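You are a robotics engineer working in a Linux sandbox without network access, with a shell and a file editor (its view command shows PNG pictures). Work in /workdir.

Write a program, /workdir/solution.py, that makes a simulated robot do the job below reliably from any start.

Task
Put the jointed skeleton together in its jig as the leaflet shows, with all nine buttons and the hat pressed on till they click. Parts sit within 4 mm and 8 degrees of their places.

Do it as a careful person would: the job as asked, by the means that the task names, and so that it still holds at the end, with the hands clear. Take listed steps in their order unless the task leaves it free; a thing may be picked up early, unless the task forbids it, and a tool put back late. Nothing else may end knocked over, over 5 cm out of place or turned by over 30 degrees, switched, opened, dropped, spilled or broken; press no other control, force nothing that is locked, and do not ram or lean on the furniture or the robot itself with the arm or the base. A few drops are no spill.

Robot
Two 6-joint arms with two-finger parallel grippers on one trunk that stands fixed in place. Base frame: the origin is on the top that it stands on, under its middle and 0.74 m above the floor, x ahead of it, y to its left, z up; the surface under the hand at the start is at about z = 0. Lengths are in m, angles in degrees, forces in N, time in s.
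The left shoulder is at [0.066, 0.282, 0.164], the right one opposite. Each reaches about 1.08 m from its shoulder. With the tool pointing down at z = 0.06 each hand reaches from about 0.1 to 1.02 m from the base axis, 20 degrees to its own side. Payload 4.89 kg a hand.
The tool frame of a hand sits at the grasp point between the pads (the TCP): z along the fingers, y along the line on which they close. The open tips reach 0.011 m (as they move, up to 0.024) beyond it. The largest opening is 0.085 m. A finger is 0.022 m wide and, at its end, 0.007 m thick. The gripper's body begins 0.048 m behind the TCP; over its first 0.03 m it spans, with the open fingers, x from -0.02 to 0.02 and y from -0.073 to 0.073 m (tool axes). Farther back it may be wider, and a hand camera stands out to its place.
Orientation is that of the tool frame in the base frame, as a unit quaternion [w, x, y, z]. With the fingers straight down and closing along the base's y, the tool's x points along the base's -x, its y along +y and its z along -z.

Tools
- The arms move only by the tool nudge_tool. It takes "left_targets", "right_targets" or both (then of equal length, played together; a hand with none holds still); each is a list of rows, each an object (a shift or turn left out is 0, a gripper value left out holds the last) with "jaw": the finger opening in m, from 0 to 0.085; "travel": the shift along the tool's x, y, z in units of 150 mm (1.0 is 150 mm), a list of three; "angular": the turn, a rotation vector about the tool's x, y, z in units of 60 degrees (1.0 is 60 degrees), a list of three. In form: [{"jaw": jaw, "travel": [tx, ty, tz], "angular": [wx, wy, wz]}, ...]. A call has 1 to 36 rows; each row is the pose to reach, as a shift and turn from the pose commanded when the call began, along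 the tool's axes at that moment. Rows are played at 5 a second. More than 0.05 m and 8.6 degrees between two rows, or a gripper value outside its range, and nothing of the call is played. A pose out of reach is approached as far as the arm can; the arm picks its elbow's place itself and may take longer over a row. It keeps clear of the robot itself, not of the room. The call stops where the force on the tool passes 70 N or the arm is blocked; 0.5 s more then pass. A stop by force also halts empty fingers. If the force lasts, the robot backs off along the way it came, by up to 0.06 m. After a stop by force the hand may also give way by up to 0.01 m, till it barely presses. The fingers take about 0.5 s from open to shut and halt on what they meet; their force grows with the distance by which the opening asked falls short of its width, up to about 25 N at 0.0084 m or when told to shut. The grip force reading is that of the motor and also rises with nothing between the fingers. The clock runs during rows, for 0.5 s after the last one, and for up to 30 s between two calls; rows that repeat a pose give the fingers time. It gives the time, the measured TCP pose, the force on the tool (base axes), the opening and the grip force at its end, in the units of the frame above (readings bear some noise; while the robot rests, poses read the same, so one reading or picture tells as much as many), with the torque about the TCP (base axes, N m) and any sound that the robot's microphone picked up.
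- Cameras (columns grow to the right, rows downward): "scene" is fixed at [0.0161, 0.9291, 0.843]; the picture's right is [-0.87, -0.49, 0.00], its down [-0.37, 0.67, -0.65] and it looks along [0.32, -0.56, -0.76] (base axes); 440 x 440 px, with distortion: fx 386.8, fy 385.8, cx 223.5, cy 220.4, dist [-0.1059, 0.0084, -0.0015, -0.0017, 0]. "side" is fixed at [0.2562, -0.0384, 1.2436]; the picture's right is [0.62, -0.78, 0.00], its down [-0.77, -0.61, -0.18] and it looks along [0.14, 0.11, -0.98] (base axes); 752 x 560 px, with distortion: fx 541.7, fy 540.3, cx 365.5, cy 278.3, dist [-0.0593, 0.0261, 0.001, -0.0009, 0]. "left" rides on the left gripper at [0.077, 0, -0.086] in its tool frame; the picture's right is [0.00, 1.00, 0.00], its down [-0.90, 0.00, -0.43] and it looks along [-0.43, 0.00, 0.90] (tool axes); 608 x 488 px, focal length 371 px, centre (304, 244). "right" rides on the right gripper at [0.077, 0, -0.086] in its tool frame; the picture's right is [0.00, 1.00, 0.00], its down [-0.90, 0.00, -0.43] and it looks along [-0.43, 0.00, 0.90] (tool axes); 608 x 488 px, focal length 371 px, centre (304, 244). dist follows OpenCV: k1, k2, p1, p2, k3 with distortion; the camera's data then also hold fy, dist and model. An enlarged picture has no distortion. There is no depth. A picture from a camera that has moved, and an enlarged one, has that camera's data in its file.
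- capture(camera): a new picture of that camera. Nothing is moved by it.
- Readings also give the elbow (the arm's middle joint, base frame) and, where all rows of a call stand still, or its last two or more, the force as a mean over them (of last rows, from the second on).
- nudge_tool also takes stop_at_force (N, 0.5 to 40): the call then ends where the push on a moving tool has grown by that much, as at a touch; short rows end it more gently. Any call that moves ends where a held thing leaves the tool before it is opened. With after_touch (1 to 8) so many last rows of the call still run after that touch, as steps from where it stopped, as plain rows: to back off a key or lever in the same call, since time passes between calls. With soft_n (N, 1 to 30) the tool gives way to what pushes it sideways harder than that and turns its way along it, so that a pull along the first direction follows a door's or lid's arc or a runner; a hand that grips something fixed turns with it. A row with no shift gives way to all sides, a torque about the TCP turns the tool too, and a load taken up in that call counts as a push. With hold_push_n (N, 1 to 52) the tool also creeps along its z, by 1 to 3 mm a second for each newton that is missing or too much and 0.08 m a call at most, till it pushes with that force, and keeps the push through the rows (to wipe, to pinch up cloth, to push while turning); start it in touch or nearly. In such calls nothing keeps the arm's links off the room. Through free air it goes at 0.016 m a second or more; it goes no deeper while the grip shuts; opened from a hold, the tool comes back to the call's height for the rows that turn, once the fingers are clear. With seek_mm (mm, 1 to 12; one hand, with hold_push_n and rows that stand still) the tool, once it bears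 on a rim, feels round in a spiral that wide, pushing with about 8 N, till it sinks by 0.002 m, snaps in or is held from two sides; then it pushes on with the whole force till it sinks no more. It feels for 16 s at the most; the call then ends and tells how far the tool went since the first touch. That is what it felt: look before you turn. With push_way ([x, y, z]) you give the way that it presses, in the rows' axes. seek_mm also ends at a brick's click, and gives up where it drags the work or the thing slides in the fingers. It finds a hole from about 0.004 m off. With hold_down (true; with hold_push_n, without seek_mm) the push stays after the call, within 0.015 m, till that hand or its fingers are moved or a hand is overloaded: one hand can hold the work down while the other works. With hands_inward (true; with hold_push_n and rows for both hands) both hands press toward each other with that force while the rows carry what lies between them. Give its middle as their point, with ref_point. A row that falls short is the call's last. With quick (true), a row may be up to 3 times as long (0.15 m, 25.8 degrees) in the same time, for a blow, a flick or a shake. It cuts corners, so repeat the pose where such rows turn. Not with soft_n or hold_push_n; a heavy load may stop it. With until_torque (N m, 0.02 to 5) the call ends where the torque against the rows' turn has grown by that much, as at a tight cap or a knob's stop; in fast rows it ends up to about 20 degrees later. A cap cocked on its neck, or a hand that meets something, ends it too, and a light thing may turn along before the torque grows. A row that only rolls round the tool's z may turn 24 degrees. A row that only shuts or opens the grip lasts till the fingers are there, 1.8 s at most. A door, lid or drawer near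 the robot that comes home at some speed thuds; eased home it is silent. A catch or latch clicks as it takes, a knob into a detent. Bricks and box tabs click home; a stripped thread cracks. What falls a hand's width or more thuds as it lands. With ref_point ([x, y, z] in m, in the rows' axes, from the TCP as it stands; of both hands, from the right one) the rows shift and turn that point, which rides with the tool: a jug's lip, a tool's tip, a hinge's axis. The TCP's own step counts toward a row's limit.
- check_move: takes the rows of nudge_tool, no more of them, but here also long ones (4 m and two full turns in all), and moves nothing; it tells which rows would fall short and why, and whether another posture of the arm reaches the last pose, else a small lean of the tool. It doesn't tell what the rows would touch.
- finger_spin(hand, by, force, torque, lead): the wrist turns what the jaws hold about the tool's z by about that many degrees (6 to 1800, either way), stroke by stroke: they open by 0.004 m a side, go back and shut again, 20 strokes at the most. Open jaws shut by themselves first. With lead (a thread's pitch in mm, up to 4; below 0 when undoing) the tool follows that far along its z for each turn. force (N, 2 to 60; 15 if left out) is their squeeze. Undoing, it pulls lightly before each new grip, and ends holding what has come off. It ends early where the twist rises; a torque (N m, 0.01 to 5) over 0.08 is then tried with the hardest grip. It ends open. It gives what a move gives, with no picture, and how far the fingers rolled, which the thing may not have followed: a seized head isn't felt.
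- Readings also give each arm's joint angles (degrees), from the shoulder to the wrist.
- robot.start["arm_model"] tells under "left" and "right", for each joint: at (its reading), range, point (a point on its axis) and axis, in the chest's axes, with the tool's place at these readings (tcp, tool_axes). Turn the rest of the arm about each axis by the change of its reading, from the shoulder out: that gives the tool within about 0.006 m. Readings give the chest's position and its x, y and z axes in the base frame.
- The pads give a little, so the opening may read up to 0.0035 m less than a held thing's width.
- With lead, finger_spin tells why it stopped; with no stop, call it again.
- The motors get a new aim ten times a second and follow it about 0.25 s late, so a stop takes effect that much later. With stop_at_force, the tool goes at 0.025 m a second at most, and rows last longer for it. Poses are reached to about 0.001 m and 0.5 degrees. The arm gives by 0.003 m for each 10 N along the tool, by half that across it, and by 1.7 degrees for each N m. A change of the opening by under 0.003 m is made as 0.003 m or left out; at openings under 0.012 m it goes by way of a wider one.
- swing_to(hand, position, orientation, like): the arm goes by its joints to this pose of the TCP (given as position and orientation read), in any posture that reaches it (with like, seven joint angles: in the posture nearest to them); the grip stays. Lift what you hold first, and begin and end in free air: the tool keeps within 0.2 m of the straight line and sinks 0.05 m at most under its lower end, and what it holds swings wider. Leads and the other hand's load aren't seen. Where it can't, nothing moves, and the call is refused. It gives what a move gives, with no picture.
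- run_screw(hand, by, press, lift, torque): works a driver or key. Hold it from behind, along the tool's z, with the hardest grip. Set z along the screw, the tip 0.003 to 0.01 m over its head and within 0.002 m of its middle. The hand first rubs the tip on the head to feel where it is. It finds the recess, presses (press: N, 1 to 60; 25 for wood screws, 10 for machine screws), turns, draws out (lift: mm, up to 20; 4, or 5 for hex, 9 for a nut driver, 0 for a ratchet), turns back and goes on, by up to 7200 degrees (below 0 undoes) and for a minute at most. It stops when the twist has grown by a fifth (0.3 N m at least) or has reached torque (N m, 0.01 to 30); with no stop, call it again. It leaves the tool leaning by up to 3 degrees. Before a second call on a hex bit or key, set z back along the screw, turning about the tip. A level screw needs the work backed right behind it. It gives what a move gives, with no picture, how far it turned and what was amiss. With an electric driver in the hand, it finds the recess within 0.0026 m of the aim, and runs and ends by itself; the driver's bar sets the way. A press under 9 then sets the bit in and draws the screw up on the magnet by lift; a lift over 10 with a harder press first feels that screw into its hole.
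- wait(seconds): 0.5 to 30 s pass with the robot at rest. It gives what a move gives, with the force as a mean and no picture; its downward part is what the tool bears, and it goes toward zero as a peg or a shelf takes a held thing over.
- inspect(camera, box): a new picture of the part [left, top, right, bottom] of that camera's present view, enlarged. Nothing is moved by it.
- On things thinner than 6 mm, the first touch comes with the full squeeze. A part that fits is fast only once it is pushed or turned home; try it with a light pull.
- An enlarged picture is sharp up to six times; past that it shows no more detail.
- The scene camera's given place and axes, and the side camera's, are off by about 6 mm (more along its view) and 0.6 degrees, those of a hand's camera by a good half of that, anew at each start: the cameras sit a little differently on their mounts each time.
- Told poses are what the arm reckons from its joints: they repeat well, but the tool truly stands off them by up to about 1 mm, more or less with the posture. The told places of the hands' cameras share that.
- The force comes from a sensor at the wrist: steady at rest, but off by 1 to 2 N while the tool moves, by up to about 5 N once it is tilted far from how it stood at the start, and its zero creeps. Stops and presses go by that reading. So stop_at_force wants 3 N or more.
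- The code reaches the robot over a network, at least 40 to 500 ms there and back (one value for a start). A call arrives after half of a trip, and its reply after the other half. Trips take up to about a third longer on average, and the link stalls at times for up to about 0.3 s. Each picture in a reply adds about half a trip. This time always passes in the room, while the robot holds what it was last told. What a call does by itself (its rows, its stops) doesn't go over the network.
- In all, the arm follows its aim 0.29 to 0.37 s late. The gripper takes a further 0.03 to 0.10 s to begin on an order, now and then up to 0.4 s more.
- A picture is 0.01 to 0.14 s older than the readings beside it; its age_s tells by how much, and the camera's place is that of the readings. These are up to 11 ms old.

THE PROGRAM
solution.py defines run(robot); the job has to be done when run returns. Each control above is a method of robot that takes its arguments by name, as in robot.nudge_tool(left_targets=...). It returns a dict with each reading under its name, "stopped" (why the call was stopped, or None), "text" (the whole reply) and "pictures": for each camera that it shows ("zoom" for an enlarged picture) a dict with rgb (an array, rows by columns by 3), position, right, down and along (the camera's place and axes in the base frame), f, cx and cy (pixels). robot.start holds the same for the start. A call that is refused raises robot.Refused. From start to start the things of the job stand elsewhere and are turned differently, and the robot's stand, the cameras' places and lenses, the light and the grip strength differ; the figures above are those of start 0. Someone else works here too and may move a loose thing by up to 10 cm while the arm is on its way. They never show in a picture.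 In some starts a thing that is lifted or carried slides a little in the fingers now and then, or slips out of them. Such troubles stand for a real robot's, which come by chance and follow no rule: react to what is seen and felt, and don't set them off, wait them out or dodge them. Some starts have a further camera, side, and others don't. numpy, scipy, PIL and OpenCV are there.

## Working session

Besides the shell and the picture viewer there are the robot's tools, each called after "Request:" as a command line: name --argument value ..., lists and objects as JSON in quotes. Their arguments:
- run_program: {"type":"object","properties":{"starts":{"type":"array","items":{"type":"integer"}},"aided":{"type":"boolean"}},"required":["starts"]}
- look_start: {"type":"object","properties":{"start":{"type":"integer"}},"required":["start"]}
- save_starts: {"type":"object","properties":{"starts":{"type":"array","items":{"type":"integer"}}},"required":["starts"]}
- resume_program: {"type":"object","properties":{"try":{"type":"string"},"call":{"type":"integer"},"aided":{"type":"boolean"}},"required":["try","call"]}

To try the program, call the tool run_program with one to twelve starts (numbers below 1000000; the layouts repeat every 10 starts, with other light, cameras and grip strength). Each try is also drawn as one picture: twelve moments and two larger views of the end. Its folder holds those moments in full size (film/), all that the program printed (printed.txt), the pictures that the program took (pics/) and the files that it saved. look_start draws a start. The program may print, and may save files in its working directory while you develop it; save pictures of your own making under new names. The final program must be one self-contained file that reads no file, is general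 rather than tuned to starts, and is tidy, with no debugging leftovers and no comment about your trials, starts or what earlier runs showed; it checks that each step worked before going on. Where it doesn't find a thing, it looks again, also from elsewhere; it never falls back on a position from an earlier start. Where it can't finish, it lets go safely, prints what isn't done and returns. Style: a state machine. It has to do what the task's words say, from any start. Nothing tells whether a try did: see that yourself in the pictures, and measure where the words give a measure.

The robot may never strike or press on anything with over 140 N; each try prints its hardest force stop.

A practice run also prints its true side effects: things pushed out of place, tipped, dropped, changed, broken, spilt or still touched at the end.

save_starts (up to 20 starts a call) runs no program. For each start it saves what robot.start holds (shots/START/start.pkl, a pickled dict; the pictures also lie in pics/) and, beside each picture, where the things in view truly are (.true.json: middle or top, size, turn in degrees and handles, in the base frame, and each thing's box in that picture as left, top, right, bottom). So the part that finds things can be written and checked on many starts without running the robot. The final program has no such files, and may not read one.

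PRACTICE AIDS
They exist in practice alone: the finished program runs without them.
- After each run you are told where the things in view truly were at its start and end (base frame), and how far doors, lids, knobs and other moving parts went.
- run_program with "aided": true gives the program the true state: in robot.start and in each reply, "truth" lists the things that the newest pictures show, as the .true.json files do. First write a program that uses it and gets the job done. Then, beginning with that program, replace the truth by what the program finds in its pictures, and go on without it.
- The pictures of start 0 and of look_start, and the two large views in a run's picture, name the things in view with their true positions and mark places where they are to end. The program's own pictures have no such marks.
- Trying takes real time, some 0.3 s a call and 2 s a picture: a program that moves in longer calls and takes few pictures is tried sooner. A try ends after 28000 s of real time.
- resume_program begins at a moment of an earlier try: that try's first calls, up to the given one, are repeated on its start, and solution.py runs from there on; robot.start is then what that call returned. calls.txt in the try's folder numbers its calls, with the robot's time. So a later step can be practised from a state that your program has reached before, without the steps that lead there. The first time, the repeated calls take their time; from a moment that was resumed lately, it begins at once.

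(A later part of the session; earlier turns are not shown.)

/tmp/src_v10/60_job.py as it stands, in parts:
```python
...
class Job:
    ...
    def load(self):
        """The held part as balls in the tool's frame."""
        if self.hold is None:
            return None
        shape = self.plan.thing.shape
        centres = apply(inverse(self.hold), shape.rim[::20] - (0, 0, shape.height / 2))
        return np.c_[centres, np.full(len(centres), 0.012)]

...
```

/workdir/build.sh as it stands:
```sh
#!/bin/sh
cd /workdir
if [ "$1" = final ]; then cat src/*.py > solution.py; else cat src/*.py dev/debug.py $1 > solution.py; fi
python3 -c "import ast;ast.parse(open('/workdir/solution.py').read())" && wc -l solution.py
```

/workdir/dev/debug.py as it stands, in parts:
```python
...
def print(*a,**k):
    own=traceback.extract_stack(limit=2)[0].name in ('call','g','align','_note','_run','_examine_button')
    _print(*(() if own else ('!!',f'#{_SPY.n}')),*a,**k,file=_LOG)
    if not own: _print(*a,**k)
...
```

Request:
run_program --starts '[110,111,112,113,114,115,116,117,118,119,121,126]'

```text
start 110: the program ran to its end; ended at 979 s after 641 calls; force stops 0; side effects: none; picture: runs/043_start110/film.png
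truly, at the start (base frame, m): rib cage middle [0.269, 0.396, 0.011], turned -6.0 degrees; forearm bone middle [0.138, 0.618, 0.011], turned 120.0 degrees; shin bone middle [0.584, 0.629, 0.011], turned -100.0 degrees; forearm bone middle [0.328, -0.19, 0.011], turned 125.0 degrees; shin bone middle [0.445, -0.187, 0.011], turned -165.0 degrees; skull middle [0.105, -0.23, 0.007], turned -104.0 degrees; upper arm bone middle [0.34, 0.672, 0.004], turned 147.0 degrees; thigh bone middle [0.605, 0.53, 0.004], turned 122.0 degrees; upper arm bone middle [0.666, -0.343, 0.004], turned 1.0 degrees; thigh bone middle [0.639, -0.139, 0.004], turned -11.0 degrees; orange button middle [0.39, 0.371, 0.006], turned 164.0 degrees; orange button middle [0.427, 0.415, 0.006], turned 71.0 degrees; orange button middle [0.592, 0.46, 0.006], turned 11.0 degrees; orange button middle [0.449, 0.513, 0.006], turned -9.0 degrees; orange button middle [0.472, -0.414, 0.006], turned -11.0 degrees; orange button middle [0.272, -0.347, 0.006], turned -72.0 degrees
truly, at the end (base frame, m): rib cage middle [0.345, 0.129, 0.02], turned 0.0 degrees; forearm bone middle [0.448, 0.092, 0.02], turned 15.0 degrees; shin bone middle [0.286, -0.046, 0.02], turned 5.0 degrees; forearm bone middle [0.245, 0.092, 0.02], turned -8.0 degrees; shin bone middle [0.404, -0.046, 0.02], turned -6.0 degrees; skull middle [0.345, 0.228, 0.024], turned -2.0 degrees; upper arm bone middle [0.274, 0.15, 0.021], turned 133.0 degrees; thigh bone middle [0.385, 0.028, 0.021], turned 17.0 degrees; upper arm bone middle [0.415, 0.15, 0.021], turned 47.0 degrees; thigh bone middle [0.305, 0.028, 0.021], turned -17.0 degrees; orange button middle [0.344, 0.194, 0.031], turned 134.0 degrees; orange button middle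 [0.299, 0.172, 0.031], turned 41.0 degrees; orange button middle [0.25, 0.128, 0.031], turned -48.0 degrees; orange button middle [0.391, 0.172, 0.031], turned -68.0 degrees; orange button middle [0.373, 0.067, 0.031], turned 49.0 degrees; orange button middle [0.293, -0.012, 0.031], turned -43.0 degrees
left thigh: the part doesn't go down on its seat
The skeleton is put together.

start 111: the program ran to its end; ended at 1070 s after 636 calls; force stops 0; side effects: none; picture: runs/043_start111/film.png
truly, at the start (base frame, m): rib cage middle [0.194, 0.204, 0.011], turned 55.0 degrees; forearm bone middle [0.199, 0.431, 0.011], turned 47.0 degrees; shin bone middle [0.277, 0.343, 0.011], turned -81.0 degrees; forearm bone middle [0.307, -0.435, 0.011], turned 142.0 degrees; shin bone middle [0.62, -0.597, 0.011], turned -66.0 degrees; skull middle [0.498, -0.711, 0.007], turned -130.0 degrees; upper arm bone middle [0.403, 0.339, 0.004], turned 65.0 degrees; thigh bone middle [0.378, 0.214, 0.004], turned -137.0 degrees; upper arm bone middle [0.298, -0.715, 0.004], turned -65.0 degrees; thigh bone middle [0.57, -0.491, 0.004], turned -37.0 degrees; orange button middle [0.665, 0.193, 0.006], turned -120.0 degrees; orange button middle [0.459, 0.154, 0.006], turned 43.0 degrees; orange button middle [0.451, 0.193, 0.006], turned -168.0 degrees; orange button middle [0.427, -0.465, 0.006], turned -142.0 degrees; orange button middle [0.146, -0.484, 0.006], turned 142.0 degrees; orange button middle [0.404, -0.522, 0.006], turned 60.0 degrees
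truly, at the end (base frame, m): rib cage middle [0.296, -0.122, 0.02], turned 0.0 degrees; forearm bone middle [0.399, -0.158, 0.02], turned 14.0 degrees; shin bone middle [0.236, -0.297, 0.02], turned 5.0 degrees; forearm bone middle [0.196, -0.158, 0.02], turned -8.0 degrees; shin bone middle [0.354, -0.297, 0.02], turned -6.0 degrees; skull middle [0.295, -0.024, 0.024], turned 2.0 degrees; upper arm bone middle [0.366, -0.101, 0.021], turned 47.0 degrees; thigh bone middle [0.335, -0.223, 0.021], turned -164.0 degrees; upper arm bone middle [0.225, -0.1, 0.021], turned 132.0 degrees; thigh bone middle [0.255, -0.223, 0.021], turned -17.0 degrees; orange button middle [0.324, -0.183, 0.031], turned -180.0 degrees; orange button middle [0.201, -0.122, 0.031], turned 43.0 degrees; orange button middle [0.268, -0.183, 0.031], turned -170.0 degrees; orange button middle [0.39, -0.124, 0.031], turned 162.0 degrees; orange button middle [0.296, -0.056, 0.031], turned -82.0 degrees; orange button middle [0.347, -0.263, 0.031], turned -129.0 degrees
skull: the fingers didn't close on the part
The skeleton is put together.

start 112: the program ran to its end; ended at 1022 s after 696 calls; force stops 0; side effects: none; picture: runs/043_start112/film.png
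truly, at the start (base frame, m): rib cage middle [0.238, 0.418, 0.011], turned 112.0 degrees; forearm bone middle [0.565, 0.362, 0.011], turned 147.0 degrees; shin bone middle [0.486, 0.533, 0.011], turned -122.0 degrees; forearm bone middle [0.599, -0.44, 0.011], turned -6.0 degrees; shin bone middle [0.248, -0.247, 0.011], turned 83.0 degrees; skull middle [0.168, -0.099, 0.007], turned 138.0 degrees; upper arm bone middle [0.233, 0.629, 0.004], turned -158.0 degrees; thigh bone middle [0.45, 0.403, 0.004], turned 143.0 degrees; upper arm bone middle [0.502, -0.045, 0.004], turned 173.0 degrees; thigh bone middle [0.59, -0.349, 0.004], turned 99.0 degrees; orange button middle [0.6, 0.452, 0.006], turned 163.0 degrees; orange button middle [0.355, 0.601, 0.006], turned -14.0 degrees; orange button middle [0.353, 0.538, 0.006], turned -155.0 degrees; orange button middle [0.367, 0.398, 0.006], turned 118.0 degrees; orange button middle [0.475, -0.293, 0.006], turned -151.0 degrees; orange button middle [0.238, -0.299, 0.006], turned 10.0 degrees
truly, at the end (base frame, m): rib cage middle [0.345, 0.128, 0.02], turned 0.0 degrees; forearm bone middle [0.449, 0.092, 0.02], turned 13.0 degrees; shin bone middle [0.287, -0.046, 0.02], turned 6.0 degrees; forearm bone middle [0.245, 0.093, 0.02], turned -8.0 degrees; shin bone middle [0.403, -0.047, 0.02], turned -6.0 degrees; skull middle [0.346, 0.226, 0.024], turned 0.0 degrees; upper arm bone middle [0.275, 0.15, 0.021], turned 131.0 degrees; thigh bone middle [0.305, 0.028, 0.021], turned 164.0 degrees; upper arm bone middle [0.416, 0.149, 0.021], turned -132.0 degrees; thigh bone middle [0.384, 0.027, 0.021], turned -164.0 degrees; orange button middle [0.25, 0.128, 0.031], turned 106.0 degrees; orange button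 middle [0.392, 0.171, 0.031], turned -74.0 degrees; orange button middle [0.346, 0.194, 0.031], turned 146.0 degrees; orange button middle [0.3, 0.172, 0.031], turned 88.0 degrees; orange button middle [0.373, 0.066, 0.031], turned -122.0 degrees; orange button middle [0.396, -0.012, 0.031], turned 41.0 degrees
rib cage: stopped in row 16 (right hand): the held thing left the tool; the commanded pose is now the measured one
left shin: stopped in row 11 (left hand): the held thing left the tool; the commanded pose is now the measured one
right upper arm: the part doesn't go down on its seat
skull: stopped in row 5 (right hand): the held thing left the tool; the commanded pose is now the measured one
skull: the part doesn't go down on its seat
The skeleton is put together.

start 113: the program ran to its end; ended at 1219 s after 708 calls; force stops 0; side effects: none; picture: runs/043_start113/film.png
truly, at the start (base frame, m): rib cage middle [0.073, 0.272, 0.011], turned 73.0 degrees; forearm bone middle [0.392, 0.367, 0.011], turned 143.0 degrees; shin bone middle [0.216, 0.465, 0.011], turned -63.0 degrees; forearm bone middle [0.29, -0.264, 0.011], turned 1.0 degrees; shin bone middle [0.444, -0.493, 0.011], turned -138.0 degrees; skull middle [0.177, -0.249, 0.007], turned 158.0 degrees; upper arm bone middle [0.422, 0.566, 0.004], turned -81.0 degrees; thigh bone middle [0.615, 0.481, 0.004], turned 24.0 degrees; upper arm bone middle [0.464, -0.225, 0.004], turned -24.0 degrees; thigh bone middle [0.441, -0.384, 0.004], turned 108.0 degrees; orange button middle [0.487, 0.311, 0.006], turned -154.0 degrees; orange button middle [0.662, 0.301, 0.006], turned 15.0 degrees; orange button middle [0.474, 0.201, 0.006], turned -60.0 degrees; orange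 button middle [0.248, 0.385, 0.006], turned 131.0 degrees; orange button middle [0.439, 0.083, 0.006], turned 99.0 degrees; orange button middle [0.304, -0.188, 0.006], turned 149.0 degrees
truly, at the end (base frame, m): rib cage middle [0.295, 0.078, 0.02], turned 0.0 degrees; forearm bone middle [0.399, 0.042, 0.02], turned 14.0 degrees; shin bone middle [0.236, -0.097, 0.02], turned 6.0 degrees; forearm bone middle [0.194, 0.043, 0.02], turned -8.0 degrees; shin bone middle [0.354, -0.096, 0.02], turned -6.0 degrees; skull middle [0.295, 0.177, 0.024], turned 1.0 degrees; upper arm bone middle [0.366, 0.099, 0.021], turned -132.0 degrees; thigh bone middle [0.255, -0.022, 0.021], turned -17.0 degrees; upper arm bone middle [0.224, 0.1, 0.021], turned -49.0 degrees; thigh bone middle [0.335, -0.023, 0.021], turned -162.0 degrees; orange button middle [0.295, 0.144, 0.031], turned 175.0 degrees; orange button middle [0.243, -0.062, 0.031], turned -46.0 degrees; orange button middle [0.249, 0.122, 0.031], turned -90.0 degrees; orange button middle [0.391, 0.077, 0.031], turned 101.0 degrees; orange button middle [0.267, 0.017, 0.031], turned 99.0 degrees; orange button middle [0.341, 0.122, 0.031], turned 179.0 degrees
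left hip button: the fingers met something on the way down
The skeleton is put together.

start 114: the program ran to its end; ended at 859 s after 571 calls; force stops 0; side effects: none; picture: runs/043_start114/film.png
truly, at the start (base frame, m): rib cage middle [0.27, 0.407, 0.011], turned -108.0 degrees; forearm bone middle [0.39, 0.622, 0.011], turned 117.0 degrees; shin bone middle [0.243, 0.562, 0.011], turned -169.0 degrees; forearm bone middle [0.584, -0.156, 0.011], turned -64.0 degrees; shin bone middle [0.459, -0.314, 0.011], turned 162.0 degrees; skull middle [0.223, -0.248, 0.007], turned -120.0 degrees; upper arm bone middle [0.583, 0.436, 0.004], turned 152.0 degrees; thigh bone middle [0.453, 0.407, 0.004], turned -31.0 degrees; upper arm bone middle [0.158, -0.069, 0.004], turned -98.0 degrees; thigh bone middle [0.359, -0.181, 0.004], turned -66.0 degrees; orange button middle [0.514, 0.508, 0.006], turned -107.0 degrees; orange button middle [0.498, 0.171, 0.006], turned -143.0 degrees; orange button middle [0.421, 0.558, 0.006], turned 73.0 degrees; orange button middle [0.523, 0.351, 0.006], turned -175.0 degrees; orange button middle [0.519, -0.024, 0.006], turned 49.0 degrees; orange button middle [0.446, -0.163, 0.006], turned 49.0 degrees
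truly, at the end (base frame, m): rib cage middle [0.345, 0.128, 0.02], turned 0.0 degrees; forearm bone middle [0.246, 0.092, 0.02], turned -8.0 degrees; shin bone middle [0.287, -0.046, 0.02], turned 5.0 degrees; forearm bone middle [0.449, 0.093, 0.02], turned 14.0 degrees; shin bone middle [0.404, -0.047, 0.02], turned -6.0 degrees; skull middle [0.346, 0.227, 0.024], turned -1.0 degrees; upper arm bone middle [0.275, 0.149, 0.021], turned 132.0 degrees; thigh bone middle [0.306, 0.028, 0.021], turned -17.0 degrees; upper arm bone middle [0.416, 0.15, 0.021], turned -132.0 degrees; thigh bone middle [0.385, 0.027, 0.021], turned 17.0 degrees; orange button middle [0.299, 0.172, 0.031], turned -167.0 degrees; orange button middle [0.251, 0.127, 0.031], turned -173.0 degrees; orange button middle [0.345, 0.194, 0.031], turned 13.0 degrees; orange button middle [0.391, 0.172, 0.031], turned 154.0 degrees; orange button middle [0.441, 0.128, 0.031], turned 49.0 degrees; orange button middle [0.318, 0.067, 0.031], turned 49.0 degrees
right upper arm: the part doesn't go down on its seat
The skeleton is put together.

start 115: the program ran to its end; ended at 1015 s after 665 calls; force stops 0; side effects: none; picture: runs/043_start115/film.png
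truly, at the start (base frame, m): rib cage middle [0.242, 0.457, 0.011], turned 150.0 degrees; forearm bone middle [0.622, 0.404, 0.011], turned 45.0 degrees; shin bone middle [0.638, 0.582, 0.011], turned -173.0 degrees; forearm bone middle [0.094, -0.269, 0.011], turned -49.0 degrees; shin bone middle [0.299, -0.36, 0.011], turned -75.0 degrees; skull middle [0.295, -0.238, 0.007], turned -37.0 degrees; upper arm bone middle [0.178, 0.644, 0.004], turned 148.0 degrees; thigh bone middle [0.481, 0.535, 0.004], turned 152.0 degrees; upper arm bone middle [0.282, -0.444, 0.004], turned -55.0 degrees; thigh bone middle [0.464, -0.216, 0.004], turned 172.0 degrees; orange button middle [0.356, 0.524, 0.006], turned -82.0 degrees; orange button middle [0.449, 0.68, 0.006], turned 119.0 degrees; orange button middle [0.498, 0.363, 0.006], turned -57.0 degrees; orange button middle [0.533, -0.26, 0.006], turned -35.0 degrees; orange button middle [0.431, -0.342, 0.006], turned -168.0 degrees; orange button middle [0.648, -0.154, 0.006], turned -95.0 degrees
truly, at the end (base frame, m): rib cage middle [0.345, 0.128, 0.02], turned 0.0 degrees; forearm bone middle [0.244, 0.092, 0.02], turned -8.0 degrees; shin bone middle [0.286, -0.047, 0.02], turned 6.0 degrees; forearm bone middle [0.448, 0.093, 0.02], turned 14.0 degrees; shin bone middle [0.403, -0.047, 0.02], turned -6.0 degrees; skull middle [0.345, 0.226, 0.024], turned -1.0 degrees; upper arm bone middle [0.275, 0.149, 0.021], turned -48.0 degrees; thigh bone middle [0.305, 0.027, 0.021], turned 162.0 degrees; upper arm bone middle [0.415, 0.15, 0.021], turned 47.0 degrees; thigh bone middle [0.385, 0.027, 0.021], turned -164.0 degrees; orange button middle [0.345, 0.194, 0.031], turned -141.0 degrees; orange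 button middle [0.391, 0.172, 0.031], turned 59.0 degrees; orange button middle [0.299, 0.171, 0.031], turned -87.0 degrees; orange button middle [0.439, 0.127, 0.031], turned -4.0 degrees; orange button middle [0.318, 0.067, 0.031], turned -138.0 degrees; orange button middle [0.397, -0.013, 0.031], turned -65.0 degrees
right upper arm: stopped in row 3 (right hand): the held thing left the tool; the commanded pose is now the measured one
right thigh: the part doesn't go down on its seat
left shoulder button: the part doesn't lie right in the fingers
The skeleton is put together.

start 116: the program ran to its end; ended at 1056 s after 585 calls; force stops 0; side effects: none; picture: runs/043_start116/film.png
truly, at the start (base frame, m): rib cage middle [0.216, 0.405, 0.011], turned 99.0 degrees; forearm bone middle [0.248, 0.626, 0.011], turned 161.0 degrees; shin bone middle [0.482, 0.48, 0.011], turned -81.0 degrees; forearm bone middle [0.292, -0.192, 0.011], turned -11.0 degrees; shin bone middle [0.504, -0.402, 0.011], turned 23.0 degrees; skull middle [0.568, -0.193, 0.007], turned -63.0 degrees; upper arm bone middle [0.489, 0.572, 0.004], turned 10.0 degrees; thigh bone middle [0.449, 0.382, 0.004], turned 27.0 degrees; upper arm bone middle [0.546, -0.273, 0.004], turned 77.0 degrees; thigh bone middle [0.404, -0.211, 0.004], turned 174.0 degrees; orange button middle [0.381, 0.382, 0.006], turned 44.0 degrees; orange button middle [0.541, 0.414, 0.006], turned -92.0 degrees; orange button middle [0.666, 0.496, 0.006], turned -164.0 degrees; orange button middle [0.613, 0.457, 0.006], turned 98.0 degrees; orange button middle [0.502, -0.323, 0.006], turned -140.0 degrees; orange button middle [0.365, -0.483, 0.006], turned 162.0 degrees
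truly, at the end (base frame, m): rib cage middle [0.346, 0.128, 0.02], turned 0.0 degrees; forearm bone middle [0.449, 0.091, 0.02], turned 14.0 degrees; shin bone middle [0.286, -0.046, 0.02], turned 6.0 degrees; forearm bone middle [0.245, 0.092, 0.02], turned -9.0 degrees; shin bone middle [0.403, -0.047, 0.02], turned -6.0 degrees; skull middle [0.346, 0.226, 0.024], turned 1.0 degrees; upper arm bone middle [0.416, 0.149, 0.021], turned -133.0 degrees; thigh bone middle [0.305, 0.028, 0.021], turned -18.0 degrees; upper arm bone middle [0.275, 0.15, 0.021], turned 132.0 degrees; thigh bone middle [0.385, 0.028, 0.021], turned -163.0 degrees; orange button middle [0.346, 0.194, 0.031], turned 14.0 degrees; orange button middle [0.3, 0.172, 0.031], turned -122.0 degrees; orange button middle [0.44, 0.126, 0.031], turned 166.0 degrees; orange button middle [0.374, 0.067, 0.031], turned -110.0 degrees; orange button middle [0.293, -0.011, 0.031], turned -107.0 degrees; orange button middle [0.392, 0.172, 0.031], turned -139.0 degrees
rib cage: the part doesn't lie right in the fingers
left shin: the part is no longer where it was
The skeleton is put together.

start 117: the program ran to its end; ended at 933 s after 591 calls; force stops 0; side effects: none; picture: runs/043_start117/film.png
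truly, at the start (base frame, m): rib cage middle [0.311, 0.555, 0.011], turned 42.0 degrees; forearm bone middle [0.434, 0.395, 0.011], turned -74.0 degrees; shin bone middle [0.62, 0.569, 0.011], turned -82.0 degrees; forearm bone middle [0.313, -0.232, 0.011], turned 1.0 degrees; shin bone middle [0.647, -0.24, 0.011], turned -162.0 degrees; skull middle [0.154, -0.053, 0.007], turned 100.0 degrees; upper arm bone middle [0.449, 0.502, 0.004], turned 160.0 degrees; thigh bone middle [0.527, 0.551, 0.004], turned -15.0 degrees; upper arm bone middle [0.334, -0.408, 0.004], turned 0.0 degrees; thigh bone middle [0.507, -0.318, 0.004], turned 142.0 degrees; orange button middle [0.51, 0.233, 0.006], turned -150.0 degrees; orange button middle [0.198, 0.389, 0.006], turned 3.0 degrees; orange button middle [0.683, 0.367, 0.006], turned 80.0 degrees; orange button middle [0.59, 0.484, 0.006], turned -131.0 degrees; orange button middle [0.521, -0.433, 0.006], turned 58.0 degrees; orange button middle [0.412, -0.292, 0.006], turned -170.0 degrees
truly, at the end (base frame, m): rib cage middle [0.346, 0.129, 0.02], turned 0.0 degrees; forearm bone middle [0.245, 0.092, 0.02], turned -8.0 degrees; shin bone middle [0.287, -0.046, 0.02], turned 5.0 degrees; forearm bone middle [0.449, 0.093, 0.02], turned 14.0 degrees; shin bone middle [0.404, -0.046, 0.02], turned -6.0 degrees; skull middle [0.346, 0.227, 0.024], turned 0.0 degrees; upper arm bone middle [0.416, 0.15, 0.021], turned 47.0 degrees; thigh bone middle [0.306, 0.028, 0.021], turned -17.0 degrees; upper arm bone middle [0.275, 0.15, 0.021], turned 132.0 degrees; thigh bone middle [0.386, 0.028, 0.021], turned -163.0 degrees; orange button middle [0.346, 0.194, 0.031], turned -149.0 degrees; orange button middle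 [0.294, -0.012, 0.031], turned -29.0 degrees; orange button middle [0.398, -0.011, 0.031], turned 21.0 degrees; orange button middle [0.3, 0.172, 0.031], turned -160.0 degrees; orange button middle [0.374, 0.067, 0.031], turned 119.0 degrees; orange button middle [0.318, 0.067, 0.031], turned -139.0 degrees
right forearm: the fingers didn't close on the part
The skeleton is put together.

start 118: the program ran to its end; ended at 879 s after 606 calls; force stops 0; side effects: none; picture: runs/043_start118/film.png
truly, at the start (base frame, m): rib cage middle [0.362, 0.426, 0.011], turned -91.0 degrees; forearm bone middle [0.489, 0.635, 0.011], turned 93.0 degrees; shin bone middle [0.218, 0.523, 0.011], turned -50.0 degrees; forearm bone middle [0.118, -0.099, 0.011], turned -65.0 degrees; shin bone middle [0.276, -0.395, 0.011], turned 57.0 degrees; skull middle [0.447, -0.163, 0.007], turned -29.0 degrees; upper arm bone middle [0.645, 0.468, 0.004], turned 47.0 degrees; thigh bone middle [0.486, 0.342, 0.004], turned 13.0 degrees; upper arm bone middle [0.503, -0.297, 0.004], turned -67.0 degrees; thigh bone middle [0.612, -0.431, 0.004], turned -129.0 degrees; orange button middle [0.506, 0.196, 0.006], turned -67.0 degrees; orange button middle [0.163, 0.383, 0.006], turned 88.0 degrees; orange button middle [0.309, 0.554, 0.006], turned 3.0 degrees; orange button middle [0.517, 0.423, 0.006], turned 39.0 degrees; orange button middle [0.645, -0.318, 0.006], turned -82.0 degrees; orange button middle [0.516, 0.0, 0.006], turned -122.0 degrees
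truly, at the end (base frame, m): rib cage middle [0.345, 0.129, 0.02], turned 0.0 degrees; forearm bone middle [0.449, 0.093, 0.02], turned 14.0 degrees; shin bone middle [0.286, -0.046, 0.02], turned 6.0 degrees; forearm bone middle [0.245, 0.093, 0.02], turned -9.0 degrees; shin bone middle [0.403, -0.045, 0.02], turned -6.0 degrees; skull middle [0.345, 0.227, 0.024], turned 1.0 degrees; upper arm bone middle [0.275, 0.15, 0.021], turned -47.0 degrees; thigh bone middle [0.305, 0.028, 0.021], turned -17.0 degrees; upper arm bone middle [0.416, 0.15, 0.021], turned 48.0 degrees; thigh bone middle [0.384, 0.029, 0.021], turned 16.0 degrees; orange button middle [0.317, 0.068, 0.031], turned -68.0 degrees; orange button middle [0.396, -0.01, 0.031], turned 29.0 degrees; orange button middle [0.373, 0.068, 0.031], turned -88.0 degrees; orange button middle [0.293, -0.011, 0.031], turned -22.0 degrees; orange button middle [0.25, 0.128, 0.031], turned -24.0 degrees; orange button middle [0.44, 0.128, 0.031], turned -122.0 degrees
left elbow button: the fingers met something on the way down
The skeleton is put together.

start 119: the program ran to its end; ended at 925 s after 567 calls; force stops 0; side effects: none; picture: runs/043_start119/film.png
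truly, at the start (base frame, m): rib cage middle [0.272, 0.412, 0.011], turned -13.0 degrees; forearm bone middle [0.513, 0.17, 0.011], turned 17.0 degrees; shin bone middle [0.67, 0.352, 0.011], turned -157.0 degrees; forearm bone middle [0.599, -0.349, 0.011], turned -35.0 degrees; shin bone middle [0.654, -0.463, 0.011], turned -72.0 degrees; skull middle [0.392, -0.211, 0.007], turned -89.0 degrees; upper arm bone middle [0.581, 0.41, 0.004], turned 35.0 degrees; thigh bone middle [0.561, 0.327, 0.004], turned 87.0 degrees; upper arm bone middle [0.291, -0.284, 0.004], turned 162.0 degrees; thigh bone middle [0.39, -0.367, 0.004], turned 97.0 degrees; orange button middle [0.49, 0.423, 0.006], turned -22.0 degrees; orange button middle [0.427, 0.34, 0.006], turned -67.0 degrees; orange button middle [0.612, 0.487, 0.006], turned 78.0 degrees; orange button middle [0.467, 0.481, 0.006], turned -135.0 degrees; orange button middle [0.454, -0.297, 0.006], turned 4.0 degrees; orange button middle [0.496, -0.345, 0.006], turned 98.0 degrees
truly, at the end (base frame, m): rib cage middle [0.344, 0.078, 0.02], turned 0.0 degrees; forearm bone middle [0.448, 0.044, 0.02], turned 14.0 degrees; shin bone middle [0.286, -0.097, 0.02], turned 6.0 degrees; forearm bone middle [0.244, 0.041, 0.02], turned -8.0 degrees; shin bone middle [0.403, -0.096, 0.02], turned -6.0 degrees; skull middle [0.345, 0.176, 0.024], turned -1.0 degrees; upper arm bone middle [0.274, 0.099, 0.021], turned -48.0 degrees; thigh bone middle [0.384, -0.023, 0.021], turned 18.0 degrees; upper arm bone middle [0.415, 0.1, 0.021], turned -131.0 degrees; thigh bone middle [0.304, -0.023, 0.021], turned 164.0 degrees; orange button middle [0.39, 0.121, 0.031], turned -51.0 degrees; orange button middle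 [0.344, 0.143, 0.031], turned -97.0 degrees; orange button middle [0.249, 0.077, 0.031], turned 18.0 degrees; orange button middle [0.298, 0.121, 0.031], turned 166.0 degrees; orange button middle [0.293, -0.063, 0.031], turned 34.0 degrees; orange button middle [0.316, 0.016, 0.031], turned 4.0 degrees
The skeleton is put together.

start 121: the program ran to its end; ended at 849 s after 424 calls; force stops 0; side effects: none; picture: runs/043_start121/film.png
truly, at the start (base frame, m): rib cage middle [0.194, 0.204, 0.011], turned 55.0 degrees; forearm bone middle [0.199, 0.431, 0.011], turned 47.0 degrees; shin bone middle [0.277, 0.343, 0.011], turned -81.0 degrees; forearm bone middle [0.307, -0.435, 0.011], turned 142.0 degrees; shin bone middle [0.62, -0.597, 0.011], turned -66.0 degrees; skull middle [0.498, -0.711, 0.007], turned -130.0 degrees; upper arm bone middle [0.403, 0.339, 0.004], turned 65.0 degrees; thigh bone middle [0.378, 0.214, 0.004], turned -137.0 degrees; upper arm bone middle [0.298, -0.715, 0.004], turned -65.0 degrees; thigh bone middle [0.57, -0.491, 0.004], turned -37.0 degrees; orange button middle [0.665, 0.193, 0.006], turned -120.0 degrees; orange button middle [0.459, 0.154, 0.006], turned 43.0 degrees; orange button middle [0.297, 0.422, 0.006], turned -138.0 degrees; orange button middle [0.451, 0.193, 0.006], turned -168.0 degrees; orange button middle [0.427, -0.465, 0.006], turned -142.0 degrees; orange button middle [0.146, -0.484, 0.006], turned 142.0 degrees
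truly, at the end (base frame, m): rib cage middle [0.296, -0.121, 0.02], turned 0.0 degrees; forearm bone middle [0.173, 0.328, 0.005], turned 148.0 degrees; shin bone middle [0.277, 0.343, 0.011], turned -81.0 degrees; forearm bone middle [0.195, -0.157, 0.02], turned -8.0 degrees; shin bone middle [0.62, -0.597, 0.011], turned -66.0 degrees; skull middle [0.498, -0.711, 0.007], turned -130.0 degrees; upper arm bone middle [0.403, 0.339, 0.004], turned 65.0 degrees; thigh bone middle [0.378, 0.214, 0.004], turned -137.0 degrees; upper arm bone middle [0.298, -0.715, 0.004], turned -65.0 degrees; thigh bone middle [0.57, -0.491, 0.004], turned -37.0 degrees; orange button middle [0.665, 0.193, 0.006], turned -120.0 degrees; orange button middle [0.459, 0.154, 0.006], turned 43.0 degrees; orange button middle [0.297, 0.422, 0.006], turned -138.0 degrees; orange button middle [0.451, 0.193, 0.006], turned -168.0 degrees; orange button middle [0.427, -0.465, 0.006], turned -142.0 degrees; orange button middle [0.146, -0.484, 0.006], turned 142.0 degrees
right forearm: stopped in row 4 (right hand): the held thing left the tool; the commanded pose is now the measured one
right forearm: the fingers met something on the way down
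right forearm: the fingers met something on the way down
right forearm: no part for it is found within reach
Not done: right forearm, left shin, right shin, left upper arm, right upper arm, left thigh, right thigh, skull, neck button, left shoulder button, right shoulder button, left elbow button, right elbow button, left hip button, right hip button, left knee button, right knee button, hat.

start 126: the program ran to its end; ended at 1218 s after 648 calls; force stops 0; side effects: none; picture: runs/043_start126/film.png
truly, at the start (base frame, m): rib cage middle [0.216, 0.405, 0.011], turned 99.0 degrees; forearm bone middle [0.248, 0.626, 0.011], turned 161.0 degrees; shin bone middle [0.482, 0.48, 0.011], turned -81.0 degrees; forearm bone middle [0.292, -0.192, 0.011], turned -11.0 degrees; shin bone middle [0.504, -0.402, 0.011], turned 24.0 degrees; skull middle [0.568, -0.193, 0.007], turned -63.0 degrees; upper arm bone middle [0.489, 0.572, 0.004], turned 10.0 degrees; thigh bone middle [0.449, 0.382, 0.004], turned 27.0 degrees; upper arm bone middle [0.546, -0.273, 0.004], turned 77.0 degrees; thigh bone middle [0.404, -0.211, 0.004], turned 174.0 degrees; orange button middle [0.381, 0.382, 0.006], turned 44.0 degrees; orange button middle [0.541, 0.415, 0.006], turned -92.0 degrees; orange button middle [0.665, 0.497, 0.006], turned -164.0 degrees; orange button middle [0.613, 0.457, 0.006], turned 98.0 degrees; orange button middle [0.502, -0.323, 0.006], turned -140.0 degrees; orange button middle [0.365, -0.483, 0.006], turned 162.0 degrees
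truly, at the end (base frame, m): rib cage middle [0.345, 0.129, 0.02], turned 0.0 degrees; forearm bone middle [0.449, 0.093, 0.02], turned 15.0 degrees; shin bone middle [0.286, -0.047, 0.02], turned 6.0 degrees; forearm bone middle [0.244, 0.092, 0.02], turned -9.0 degrees; shin bone middle [0.404, -0.046, 0.02], turned -6.0 degrees; skull middle [0.344, 0.227, 0.024], turned 1.0 degrees; upper arm bone middle [0.415, 0.15, 0.021], turned -132.0 degrees; thigh bone middle [0.305, 0.028, 0.021], turned -17.0 degrees; upper arm bone middle [0.274, 0.15, 0.021], turned 132.0 degrees; thigh bone middle [0.385, 0.028, 0.021], turned -163.0 degrees; orange button middle [0.345, 0.194, 0.031], turned 10.0 degrees; orange button middle [0.299, 0.172, 0.031], turned -124.0 degrees; orange button middle [0.44, 0.127, 0.031], turned 166.0 degrees; orange button middle [0.25, 0.128, 0.031], turned 35.0 degrees; orange button middle [0.373, 0.067, 0.031], turned -111.0 degrees; orange button middle [0.293, -0.012, 0.031], turned -110.0 degrees
rib cage: the part doesn't lie right in the fingers
rib cage: stopped in row 5 (right hand): the held thing left the tool; the commanded pose is now the measured one
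hat: the fingers didn't close on the part
hat: the part doesn't go down on its seat
hat: the part doesn't go down on its seat
The skeleton is put together.
```

```bash
cd /workdir && ls runs/043_start121 runs/043_start121/pics | head -120 | tr '\n' ' '; grep -n "left the tool" runs/043_start121/calls.txt | cut -c1-200; head -3 runs/043_start121/calls.txt | cut -c1-250
```

```text
runs/043_start121: calls.txt film film.png pics printed.txt solution.py  runs/043_start121/pics: 000_left.json 000_left.png 000_right.json 000_right.png 000_scene.json 000_scene.png 000_side.json 000_side.png 008_left.json 008_left.png 012_left.json 012_left.png 016_left.json 016_left.png 020_left.json 020_left.png 025_left.json 025_left.png 028_left.json 028_left.png 032_left.json 032_left.png 036_left.json 036_left.png 040_left.json 040_left.png 046_left.json 046_left.png 053_right.json 053_right.png 056_right.json 056_right.png 060_right.json 060_right.png 065_right.json 065_right.png 070_right.json 070_right.png 073_right.json 073_right.png 077_right.json 077_right.png 081_right.json 081_right.png 086_right.json 086_right.png 092_zoom.json 092_zoom.png 101_left.json 101_left.png 108_left.json 108_left.png 115_zoom.json 115_zoom.png 134_zoom.json 134_zoom.png 147_right.json 147_right.png 153_right.json 153_right.png 160_zoom.json 160_zoom.png 176_left.json 176_left.png 185_zoom.json 185_zoom.png 188_zoom.json 188_zoom.png 203_zoom.json 203_zoom.png 218_zoom.json 218_zoom.png 233_left.json 233_left.png 241_zoom.json 241_zoom.png 244_zoom.json 244_zoom.png 259_zoom.json 259_zoom.png 278_zoom.json 278_zoom.png 293_left.json 293_left.png 301_zoom.json 301_zoom.png 304_zoom.json 304_zoom.png 319_zoom.json 319_zoom.png 386_right.json 386_right.png 391_right.json 391_right.png 394_right.json 394_right.png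 397_right.json 397_right.png 402_right.json 402_right.png 405_right.json 405_right.png 409_right.json 409_right.png 412_right.json 412_right.png 417_right.json 417_right.png 422_right.json 422_right.png 425_right.json 1 1.7 s nudge_tool
2 3.0 s nudge_tool
3 3.1 s check_move
```

View /workdir/runs/043_start121/film.png

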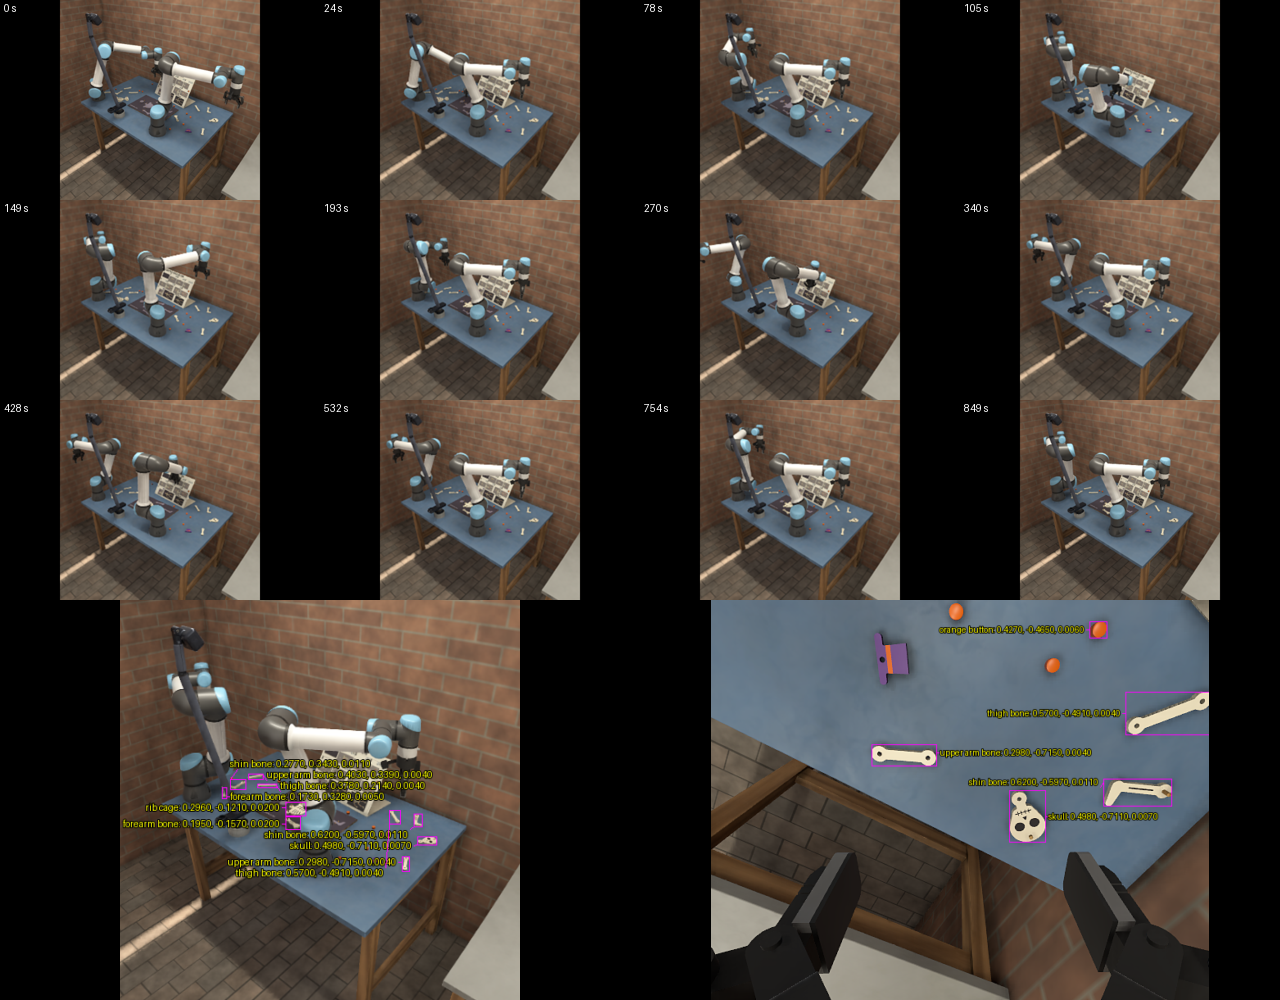

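```bash
cd /workdir/runs/043_start121 && python3 - <<'EOF'
import cv2,numpy as np,json
ims=[]
for n in ('160_zoom','176_left','185_zoom','188_zoom','203_zoom','218_zoom','233_left','241_zoom','259_zoom','278_zoom','293_left','319_zoom'):
    im=cv2.resize(cv2.imread(f'pics/{n}.png'),(365,293),interpolation=cv2.INTER_AREA); cv2.putText(im,n,(3,15),0,0.5,(0,255,255),1); ims.append(im)
    d=json.load(open(f'pics/{n}.json')); print(n,np.round(d['position'],3),np.round(d['along'],2))
cv2.imwrite('/tmp/g.png',np.vstack([np.hstack(ims[i:i+4]) for i in (0,4,8)]))
EOF
sed -n 158,225p calls.txt | awk '{printf "%s:%s:%s ",$1,$2,substr($4,1,5)}'
```

```text
160_zoom [0.308 0.329 0.124] [-0.6   0.57 -0.57]
176_left [0.384 0.234 0.287] [-0.4   0.15 -0.9 ]
185_zoom [0.218 0.262 0.185] [-0.15  0.52 -0.84]
188_zoom [0.174 0.239 0.178] [-0.15  0.52 -0.84]
203_zoom [0.108 0.215 0.142] [ 0.39  0.67 -0.63]
218_zoom [0.102 0.206 0.143] [ 0.39  0.66 -0.64]
233_left [0.307 0.153 0.287] [-0.11  0.42 -0.9 ]
241_zoom [0.22  0.262 0.187] [-0.16  0.52 -0.84]
259_zoom [0.108 0.214 0.141] [ 0.39  0.67 -0.63]
278_zoom [0.09  0.188 0.115] [ 0.46  0.78 -0.42]
293_left [0.306 0.152 0.287] [-0.1   0.42 -0.9 ]
319_zoom [0.11  0.215 0.141] [ 0.38  0.67 -0.64]
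158:303.9:inspe 159:304.2:check 160:305.5:nudge 161:306.0:check 162:310.7:nudge 163:314.6:nudge 164:314.9:check 165:315.0:check 166:315.1:check 167:317.8:nudge 168:318.0:check 169:322.7:nudge 170:327.4:nudge 171:328.5:nudge 172:328.6:inspe 173:328.8:check 174:328.9:check 175:333.6:nudge 176:338.3:nudge 177:339.5:nudge 178:339.7:check 179:339.8:check 180:340.1:check 181:340.2:check 182:340.2:check 183:344.9:nudge 184:349.6:nudge 185:350.8:nudge 186:350.9:inspe 187:351.1:check 188:352.6:nudge 189:354.7:nudge 190:355.6:nudge 191:356.7:nudge 192:358.6:nudge 193:358.7:check 194:363.4:nudge 195:368.1:nudge 196:369.0:nudge 197:369.1:check 198:373.8:nudge 199:374.7:nudge 200:374.8:captu 201:380.5:check 202:385.3:nudge 203:387.8:nudge 204:388.1:check 205:392.8:nudge 206:396.7:nudge 207:396.7:inspe 208:397.0:check 209:398.3:nudge 210:398.4:inspe 211:398.7:check 212:400.0:nudge 213:400.5:check 214:405.2:nudge 215:409.1:nudge 216:409.4:check 217:409.5:check 218:409.6:check 219:412.2:nudge 220:412.4:check 221:417.1:nudge 222:421.8:nudge 223:422.9:nudge 224:423.1:inspe 225:423.2:check 
```

View /tmp/g.png

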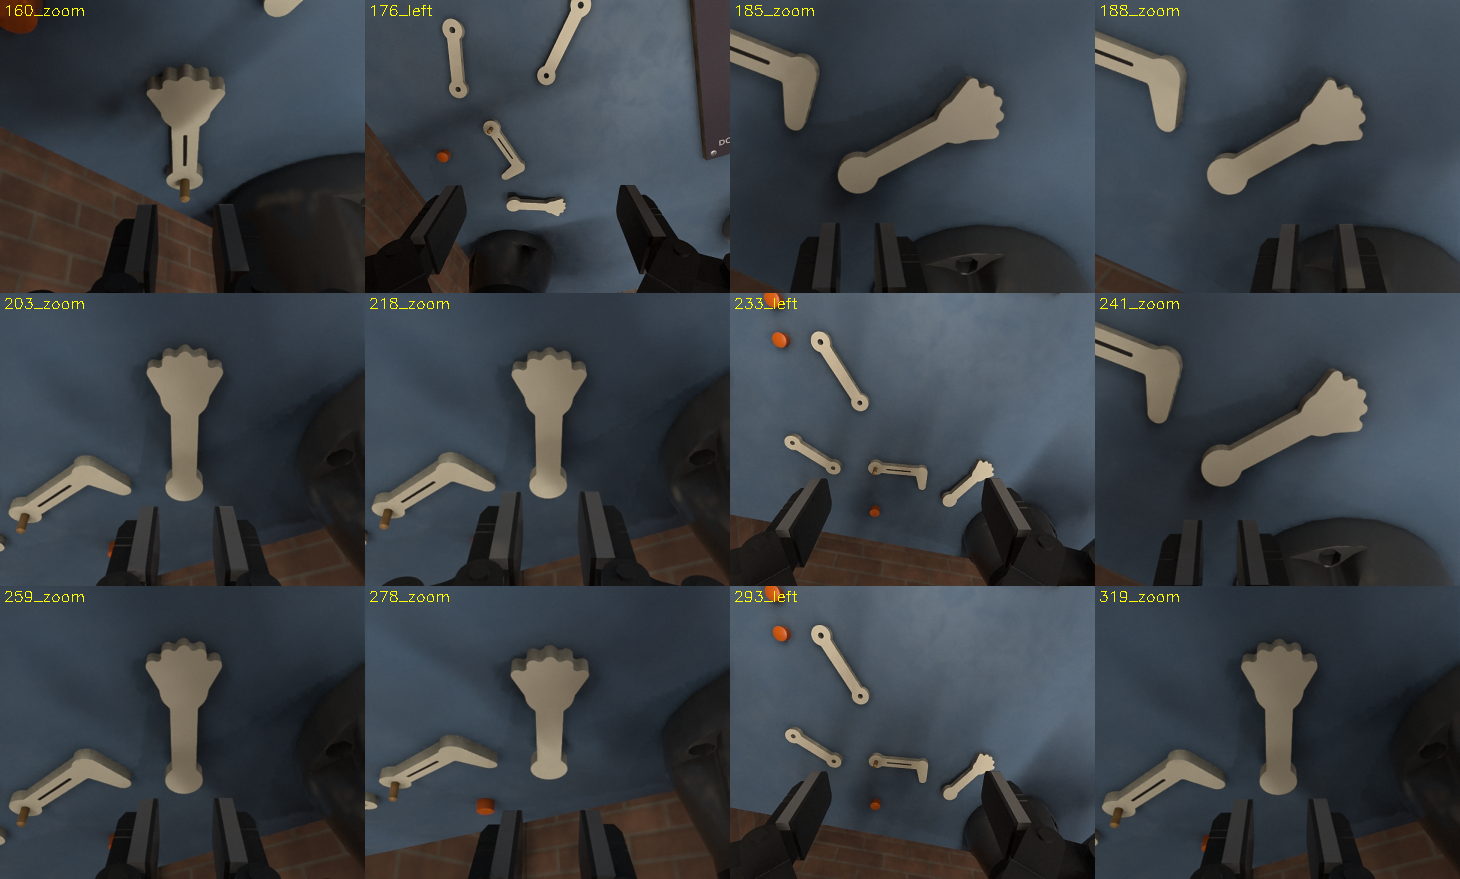

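```bash
cd /workdir && ./build.sh; cat dev/seg.sh dev/mkresume.py dev/t_route.py
```

```text
1761 solution.py
#!/bin/sh
# seg.sh RUN FROM TO
awk -v a=$2 -v b=$3 '{n=-1; if (match($0,/[#@][0-9]+/)) n=substr($0,RSTART+1,RLENGTH-1)+0; if(n>=0) cur=n; if(cur>=a&&cur<=b) print}' /workdir/runs/$1/log.txt | cut -c1-190
import sys,pickle
import numpy as np
run,n=sys.argv[1],int(sys.argv[2]); n0=int(sys.argv[3]) if len(sys.argv)>3 else n
L=pickle.load(open(f'/workdir/runs/{run}/log.pkl','rb'))
if n not in L['states']: print(sorted(L['states'])); sys.exit(1)
S=L['states'][n]
def plain(x):
    if isinstance(x,np.ndarray): return x.tolist()
    if isinstance(x,dict): return {k:plain(v) for k,v in x.items()}
    if isinstance(x,(list,tuple)): return [plain(v) for v in x]
    if isinstance(x,np.generic): return x.item()
    return x
open('/tmp/resume.py','w').write(f'''
_S={plain(S)!r}
_EXTRA=None
def _PREPARE(spy):
    A=np.array; spy.n={n0}+2
    spy.start=dict(spy.start,pictures={{s:spy._r.capture(camera=s)['pictures'][s] for s in ('left','right')}})
    job=Job(spy); shapes={{s.name:s for s in [*KIT,*BACKS.values(),TOPPLED_BUTTON,UPTURNED_BUTTON]}}; T=job.table
    T.jig=A(_S['jig']); job.room.leaflet=A(_S['leaflet']); job.room.wall=_S.get('wall',0.78); T.loose=[Thing(shapes[a],A(b),*c) for a,b,*c in _S['loose']]
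    T.extent=A(_S['extent']) if 'extent' in _S else np.max([t.extent for t in (T.plate,*T.loose)],0)
    T.fitted={{k:Thing(STEPS[k],A(v)) for k,v in _S['fitted'].items()}}; job.arm=job.arms[_S.get('side','left')]
    for k,a in job.arms.items(): a.correction=A(_S['corr'][k]); a.aim=A(_S['aim'][k]) if {n0==n} else a.aim
    job.begin=(lambda: _EXTRA(job)) if _EXTRA else job.choose
    return job
''')
exec(open('/workdir/dev/lib.py').read())
def offline(run,n):
    L=pickle.load(open(f'/workdir/runs/{run}/log.pkl','rb')); S=L['states'][n]
    job=Job.__new__(Job); job.room=Room(); job.room.leaflet=S['leaflet']; job.room.wall=S['wall']; T=job.table=Table()
    T.jig=S['jig']; T.extent=S['extent']; T.fitted={k:Thing(STEPS[k],v) for k,v in S['fitted'].items()}; T.loose=[Thing(SHAPES[a],b,*c) for a,b,*c in S['loose']]
    job.arms={}; job.failed=[]; job.hold=None; job.routes=[]
    for s in ('left','right'):
        a=Arm.__new__(Arm); a.side=s; a.aim=a.pose=S['aim'][s]; a.allows=lambda p:True
        def follow(poses,jaw=None,a=a): job.routes.append((a.side,np.array(poses))); a.aim=a.pose=poses[-1]
        a.follow=follow; a.feel=lambda *x:None; a.grip=lambda *x:None; a.opening=0.016; job.arms[s]=a
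    job.arm=job.arms[S['side']]; job.step=next(s for s in STEPS if s not in T.fitted)
    return job
```

Request:
run_program --starts '[121]'

```text
start 121: the program ran to its end; ended at 1103 s after 750 calls; force stops 0; side effects: none; picture: runs/044_start121/film.png
truly, at the start (base frame, m): rib cage middle [0.194, 0.204, 0.011], turned 55.0 degrees; forearm bone middle [0.199, 0.431, 0.011], turned 47.0 degrees; shin bone middle [0.277, 0.343, 0.011], turned -81.0 degrees; forearm bone middle [0.307, -0.435, 0.011], turned 142.0 degrees; shin bone middle [0.62, -0.597, 0.011], turned -66.0 degrees; skull middle [0.498, -0.711, 0.007], turned -130.0 degrees; upper arm bone middle [0.403, 0.339, 0.004], turned 65.0 degrees; thigh bone middle [0.378, 0.214, 0.004], turned -137.0 degrees; upper arm bone middle [0.298, -0.715, 0.004], turned -65.0 degrees; thigh bone middle [0.57, -0.491, 0.004], turned -37.0 degrees; orange button middle [0.665, 0.193, 0.006], turned -120.0 degrees; orange button middle [0.459, 0.154, 0.006], turned 43.0 degrees; orange button middle [0.297, 0.422, 0.006], turned -138.0 degrees; orange button middle [0.451, 0.193, 0.006], turned -168.0 degrees; orange button middle [0.427, -0.465, 0.006], turned -142.0 degrees; orange button middle [0.146, -0.484, 0.006], turned 142.0 degrees
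truly, at the end (base frame, m): rib cage middle [0.295, -0.121, 0.02], turned 1.0 degrees; forearm bone middle [0.399, -0.157, 0.02], turned 14.0 degrees; shin bone middle [0.237, -0.296, 0.02], turned 5.0 degrees; forearm bone middle [0.195, -0.158, 0.02], turned -8.0 degrees; shin bone middle [0.354, -0.296, 0.02], turned -6.0 degrees; skull middle [0.296, -0.022, 0.024], turned -1.0 degrees; upper arm bone middle [0.225, -0.1, 0.021], turned -47.0 degrees; thigh bone middle [0.336, -0.222, 0.021], turned -164.0 degrees; upper arm bone middle [0.366, -0.099, 0.021], turned 48.0 degrees; thigh bone middle [0.256, -0.222, 0.021], turned -17.0 degrees; orange button middle [0.324, -0.182, 0.031], turned -180.0 degrees; orange button middle [0.2, -0.123, 0.031], turned 42.0 degrees; orange button middle [0.268, -0.183, 0.031], turned -169.0 degrees; orange button middle [0.39, -0.122, 0.031], turned 162.0 degrees; orange button middle [0.295, -0.056, 0.031], turned -93.0 degrees; orange button middle [0.347, -0.261, 0.031], turned -128.0 degrees
right shin: stopped in row 8 (right hand): the held thing left the tool; the commanded pose is now the measured one
right shin: the fingers didn't close on the part
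right shin: the fingers met something on the way down
left thigh: the part doesn't go down on its seat
The skeleton is put together.
```

```bash
cd /workdir && sed -n 128,150p runs/043_start121/calls.txt | awk '{printf "%s:%s:%s ",$1,$2,substr($4,1,5)}'; echo; grep "^\[" runs/044_start121/log.txt | head -6 | cut -c1-170
```

```text
128:243.6:check 129:247.7:nudge 130:247.8:check 131:252.5:nudge 132:255.8:nudge 133:255.9:inspe 134:256.1:check 135:257.6:nudge 136:259.4:nudge 137:260.7:nudge 138:262.4:nudge 139:262.7:check 140:264.0:nudge 141:265.2:nudge 142:265.4:check 143:270.1:nudge 144:273.8:nudge 145:273.9:check 146:278.6:nudge 147:280.9:nudge 148:281.0:captu 149:286.3:check 150:291.0:nudge 
[169.8s @68 155s] rib cage: left at (140.4,242.9,0.0 y54.6 t0.0) offers=3 lean=0 w=16 idle=60.0 cost=1.3
[201.9s @89 178s] left forearm: right at (284.6,-462.0,0.1 y141.6 t0.0) offers=0 lean=15 w=14 idle=60.0 cost=11.1
[222.2s @109 193s] left forearm: right at (327.8,-478.0,0.0 y141.7 t0.0) offers=3 lean=0 w=14 idle=60.0 cost=1.7
[256.9s @129 216s] right forearm: right at (173.4,456.3,0.1 y46.5 t0.0) offers=0 lean=30 w=14 idle=160.0 cost=14.1
[281.4s @149 233s] right forearm: right at (233.9,264.5,0.0 y46.8 t0.0) offers=3 lean=0 w=14 idle=105.0 cost=1.6
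[306.6s @168 250s] left shin: right at (311.6,338.8,-0.0 y-81.4 t0.0) offers=0 lean=0 w=14 idle=160.0 cost=10.1
```

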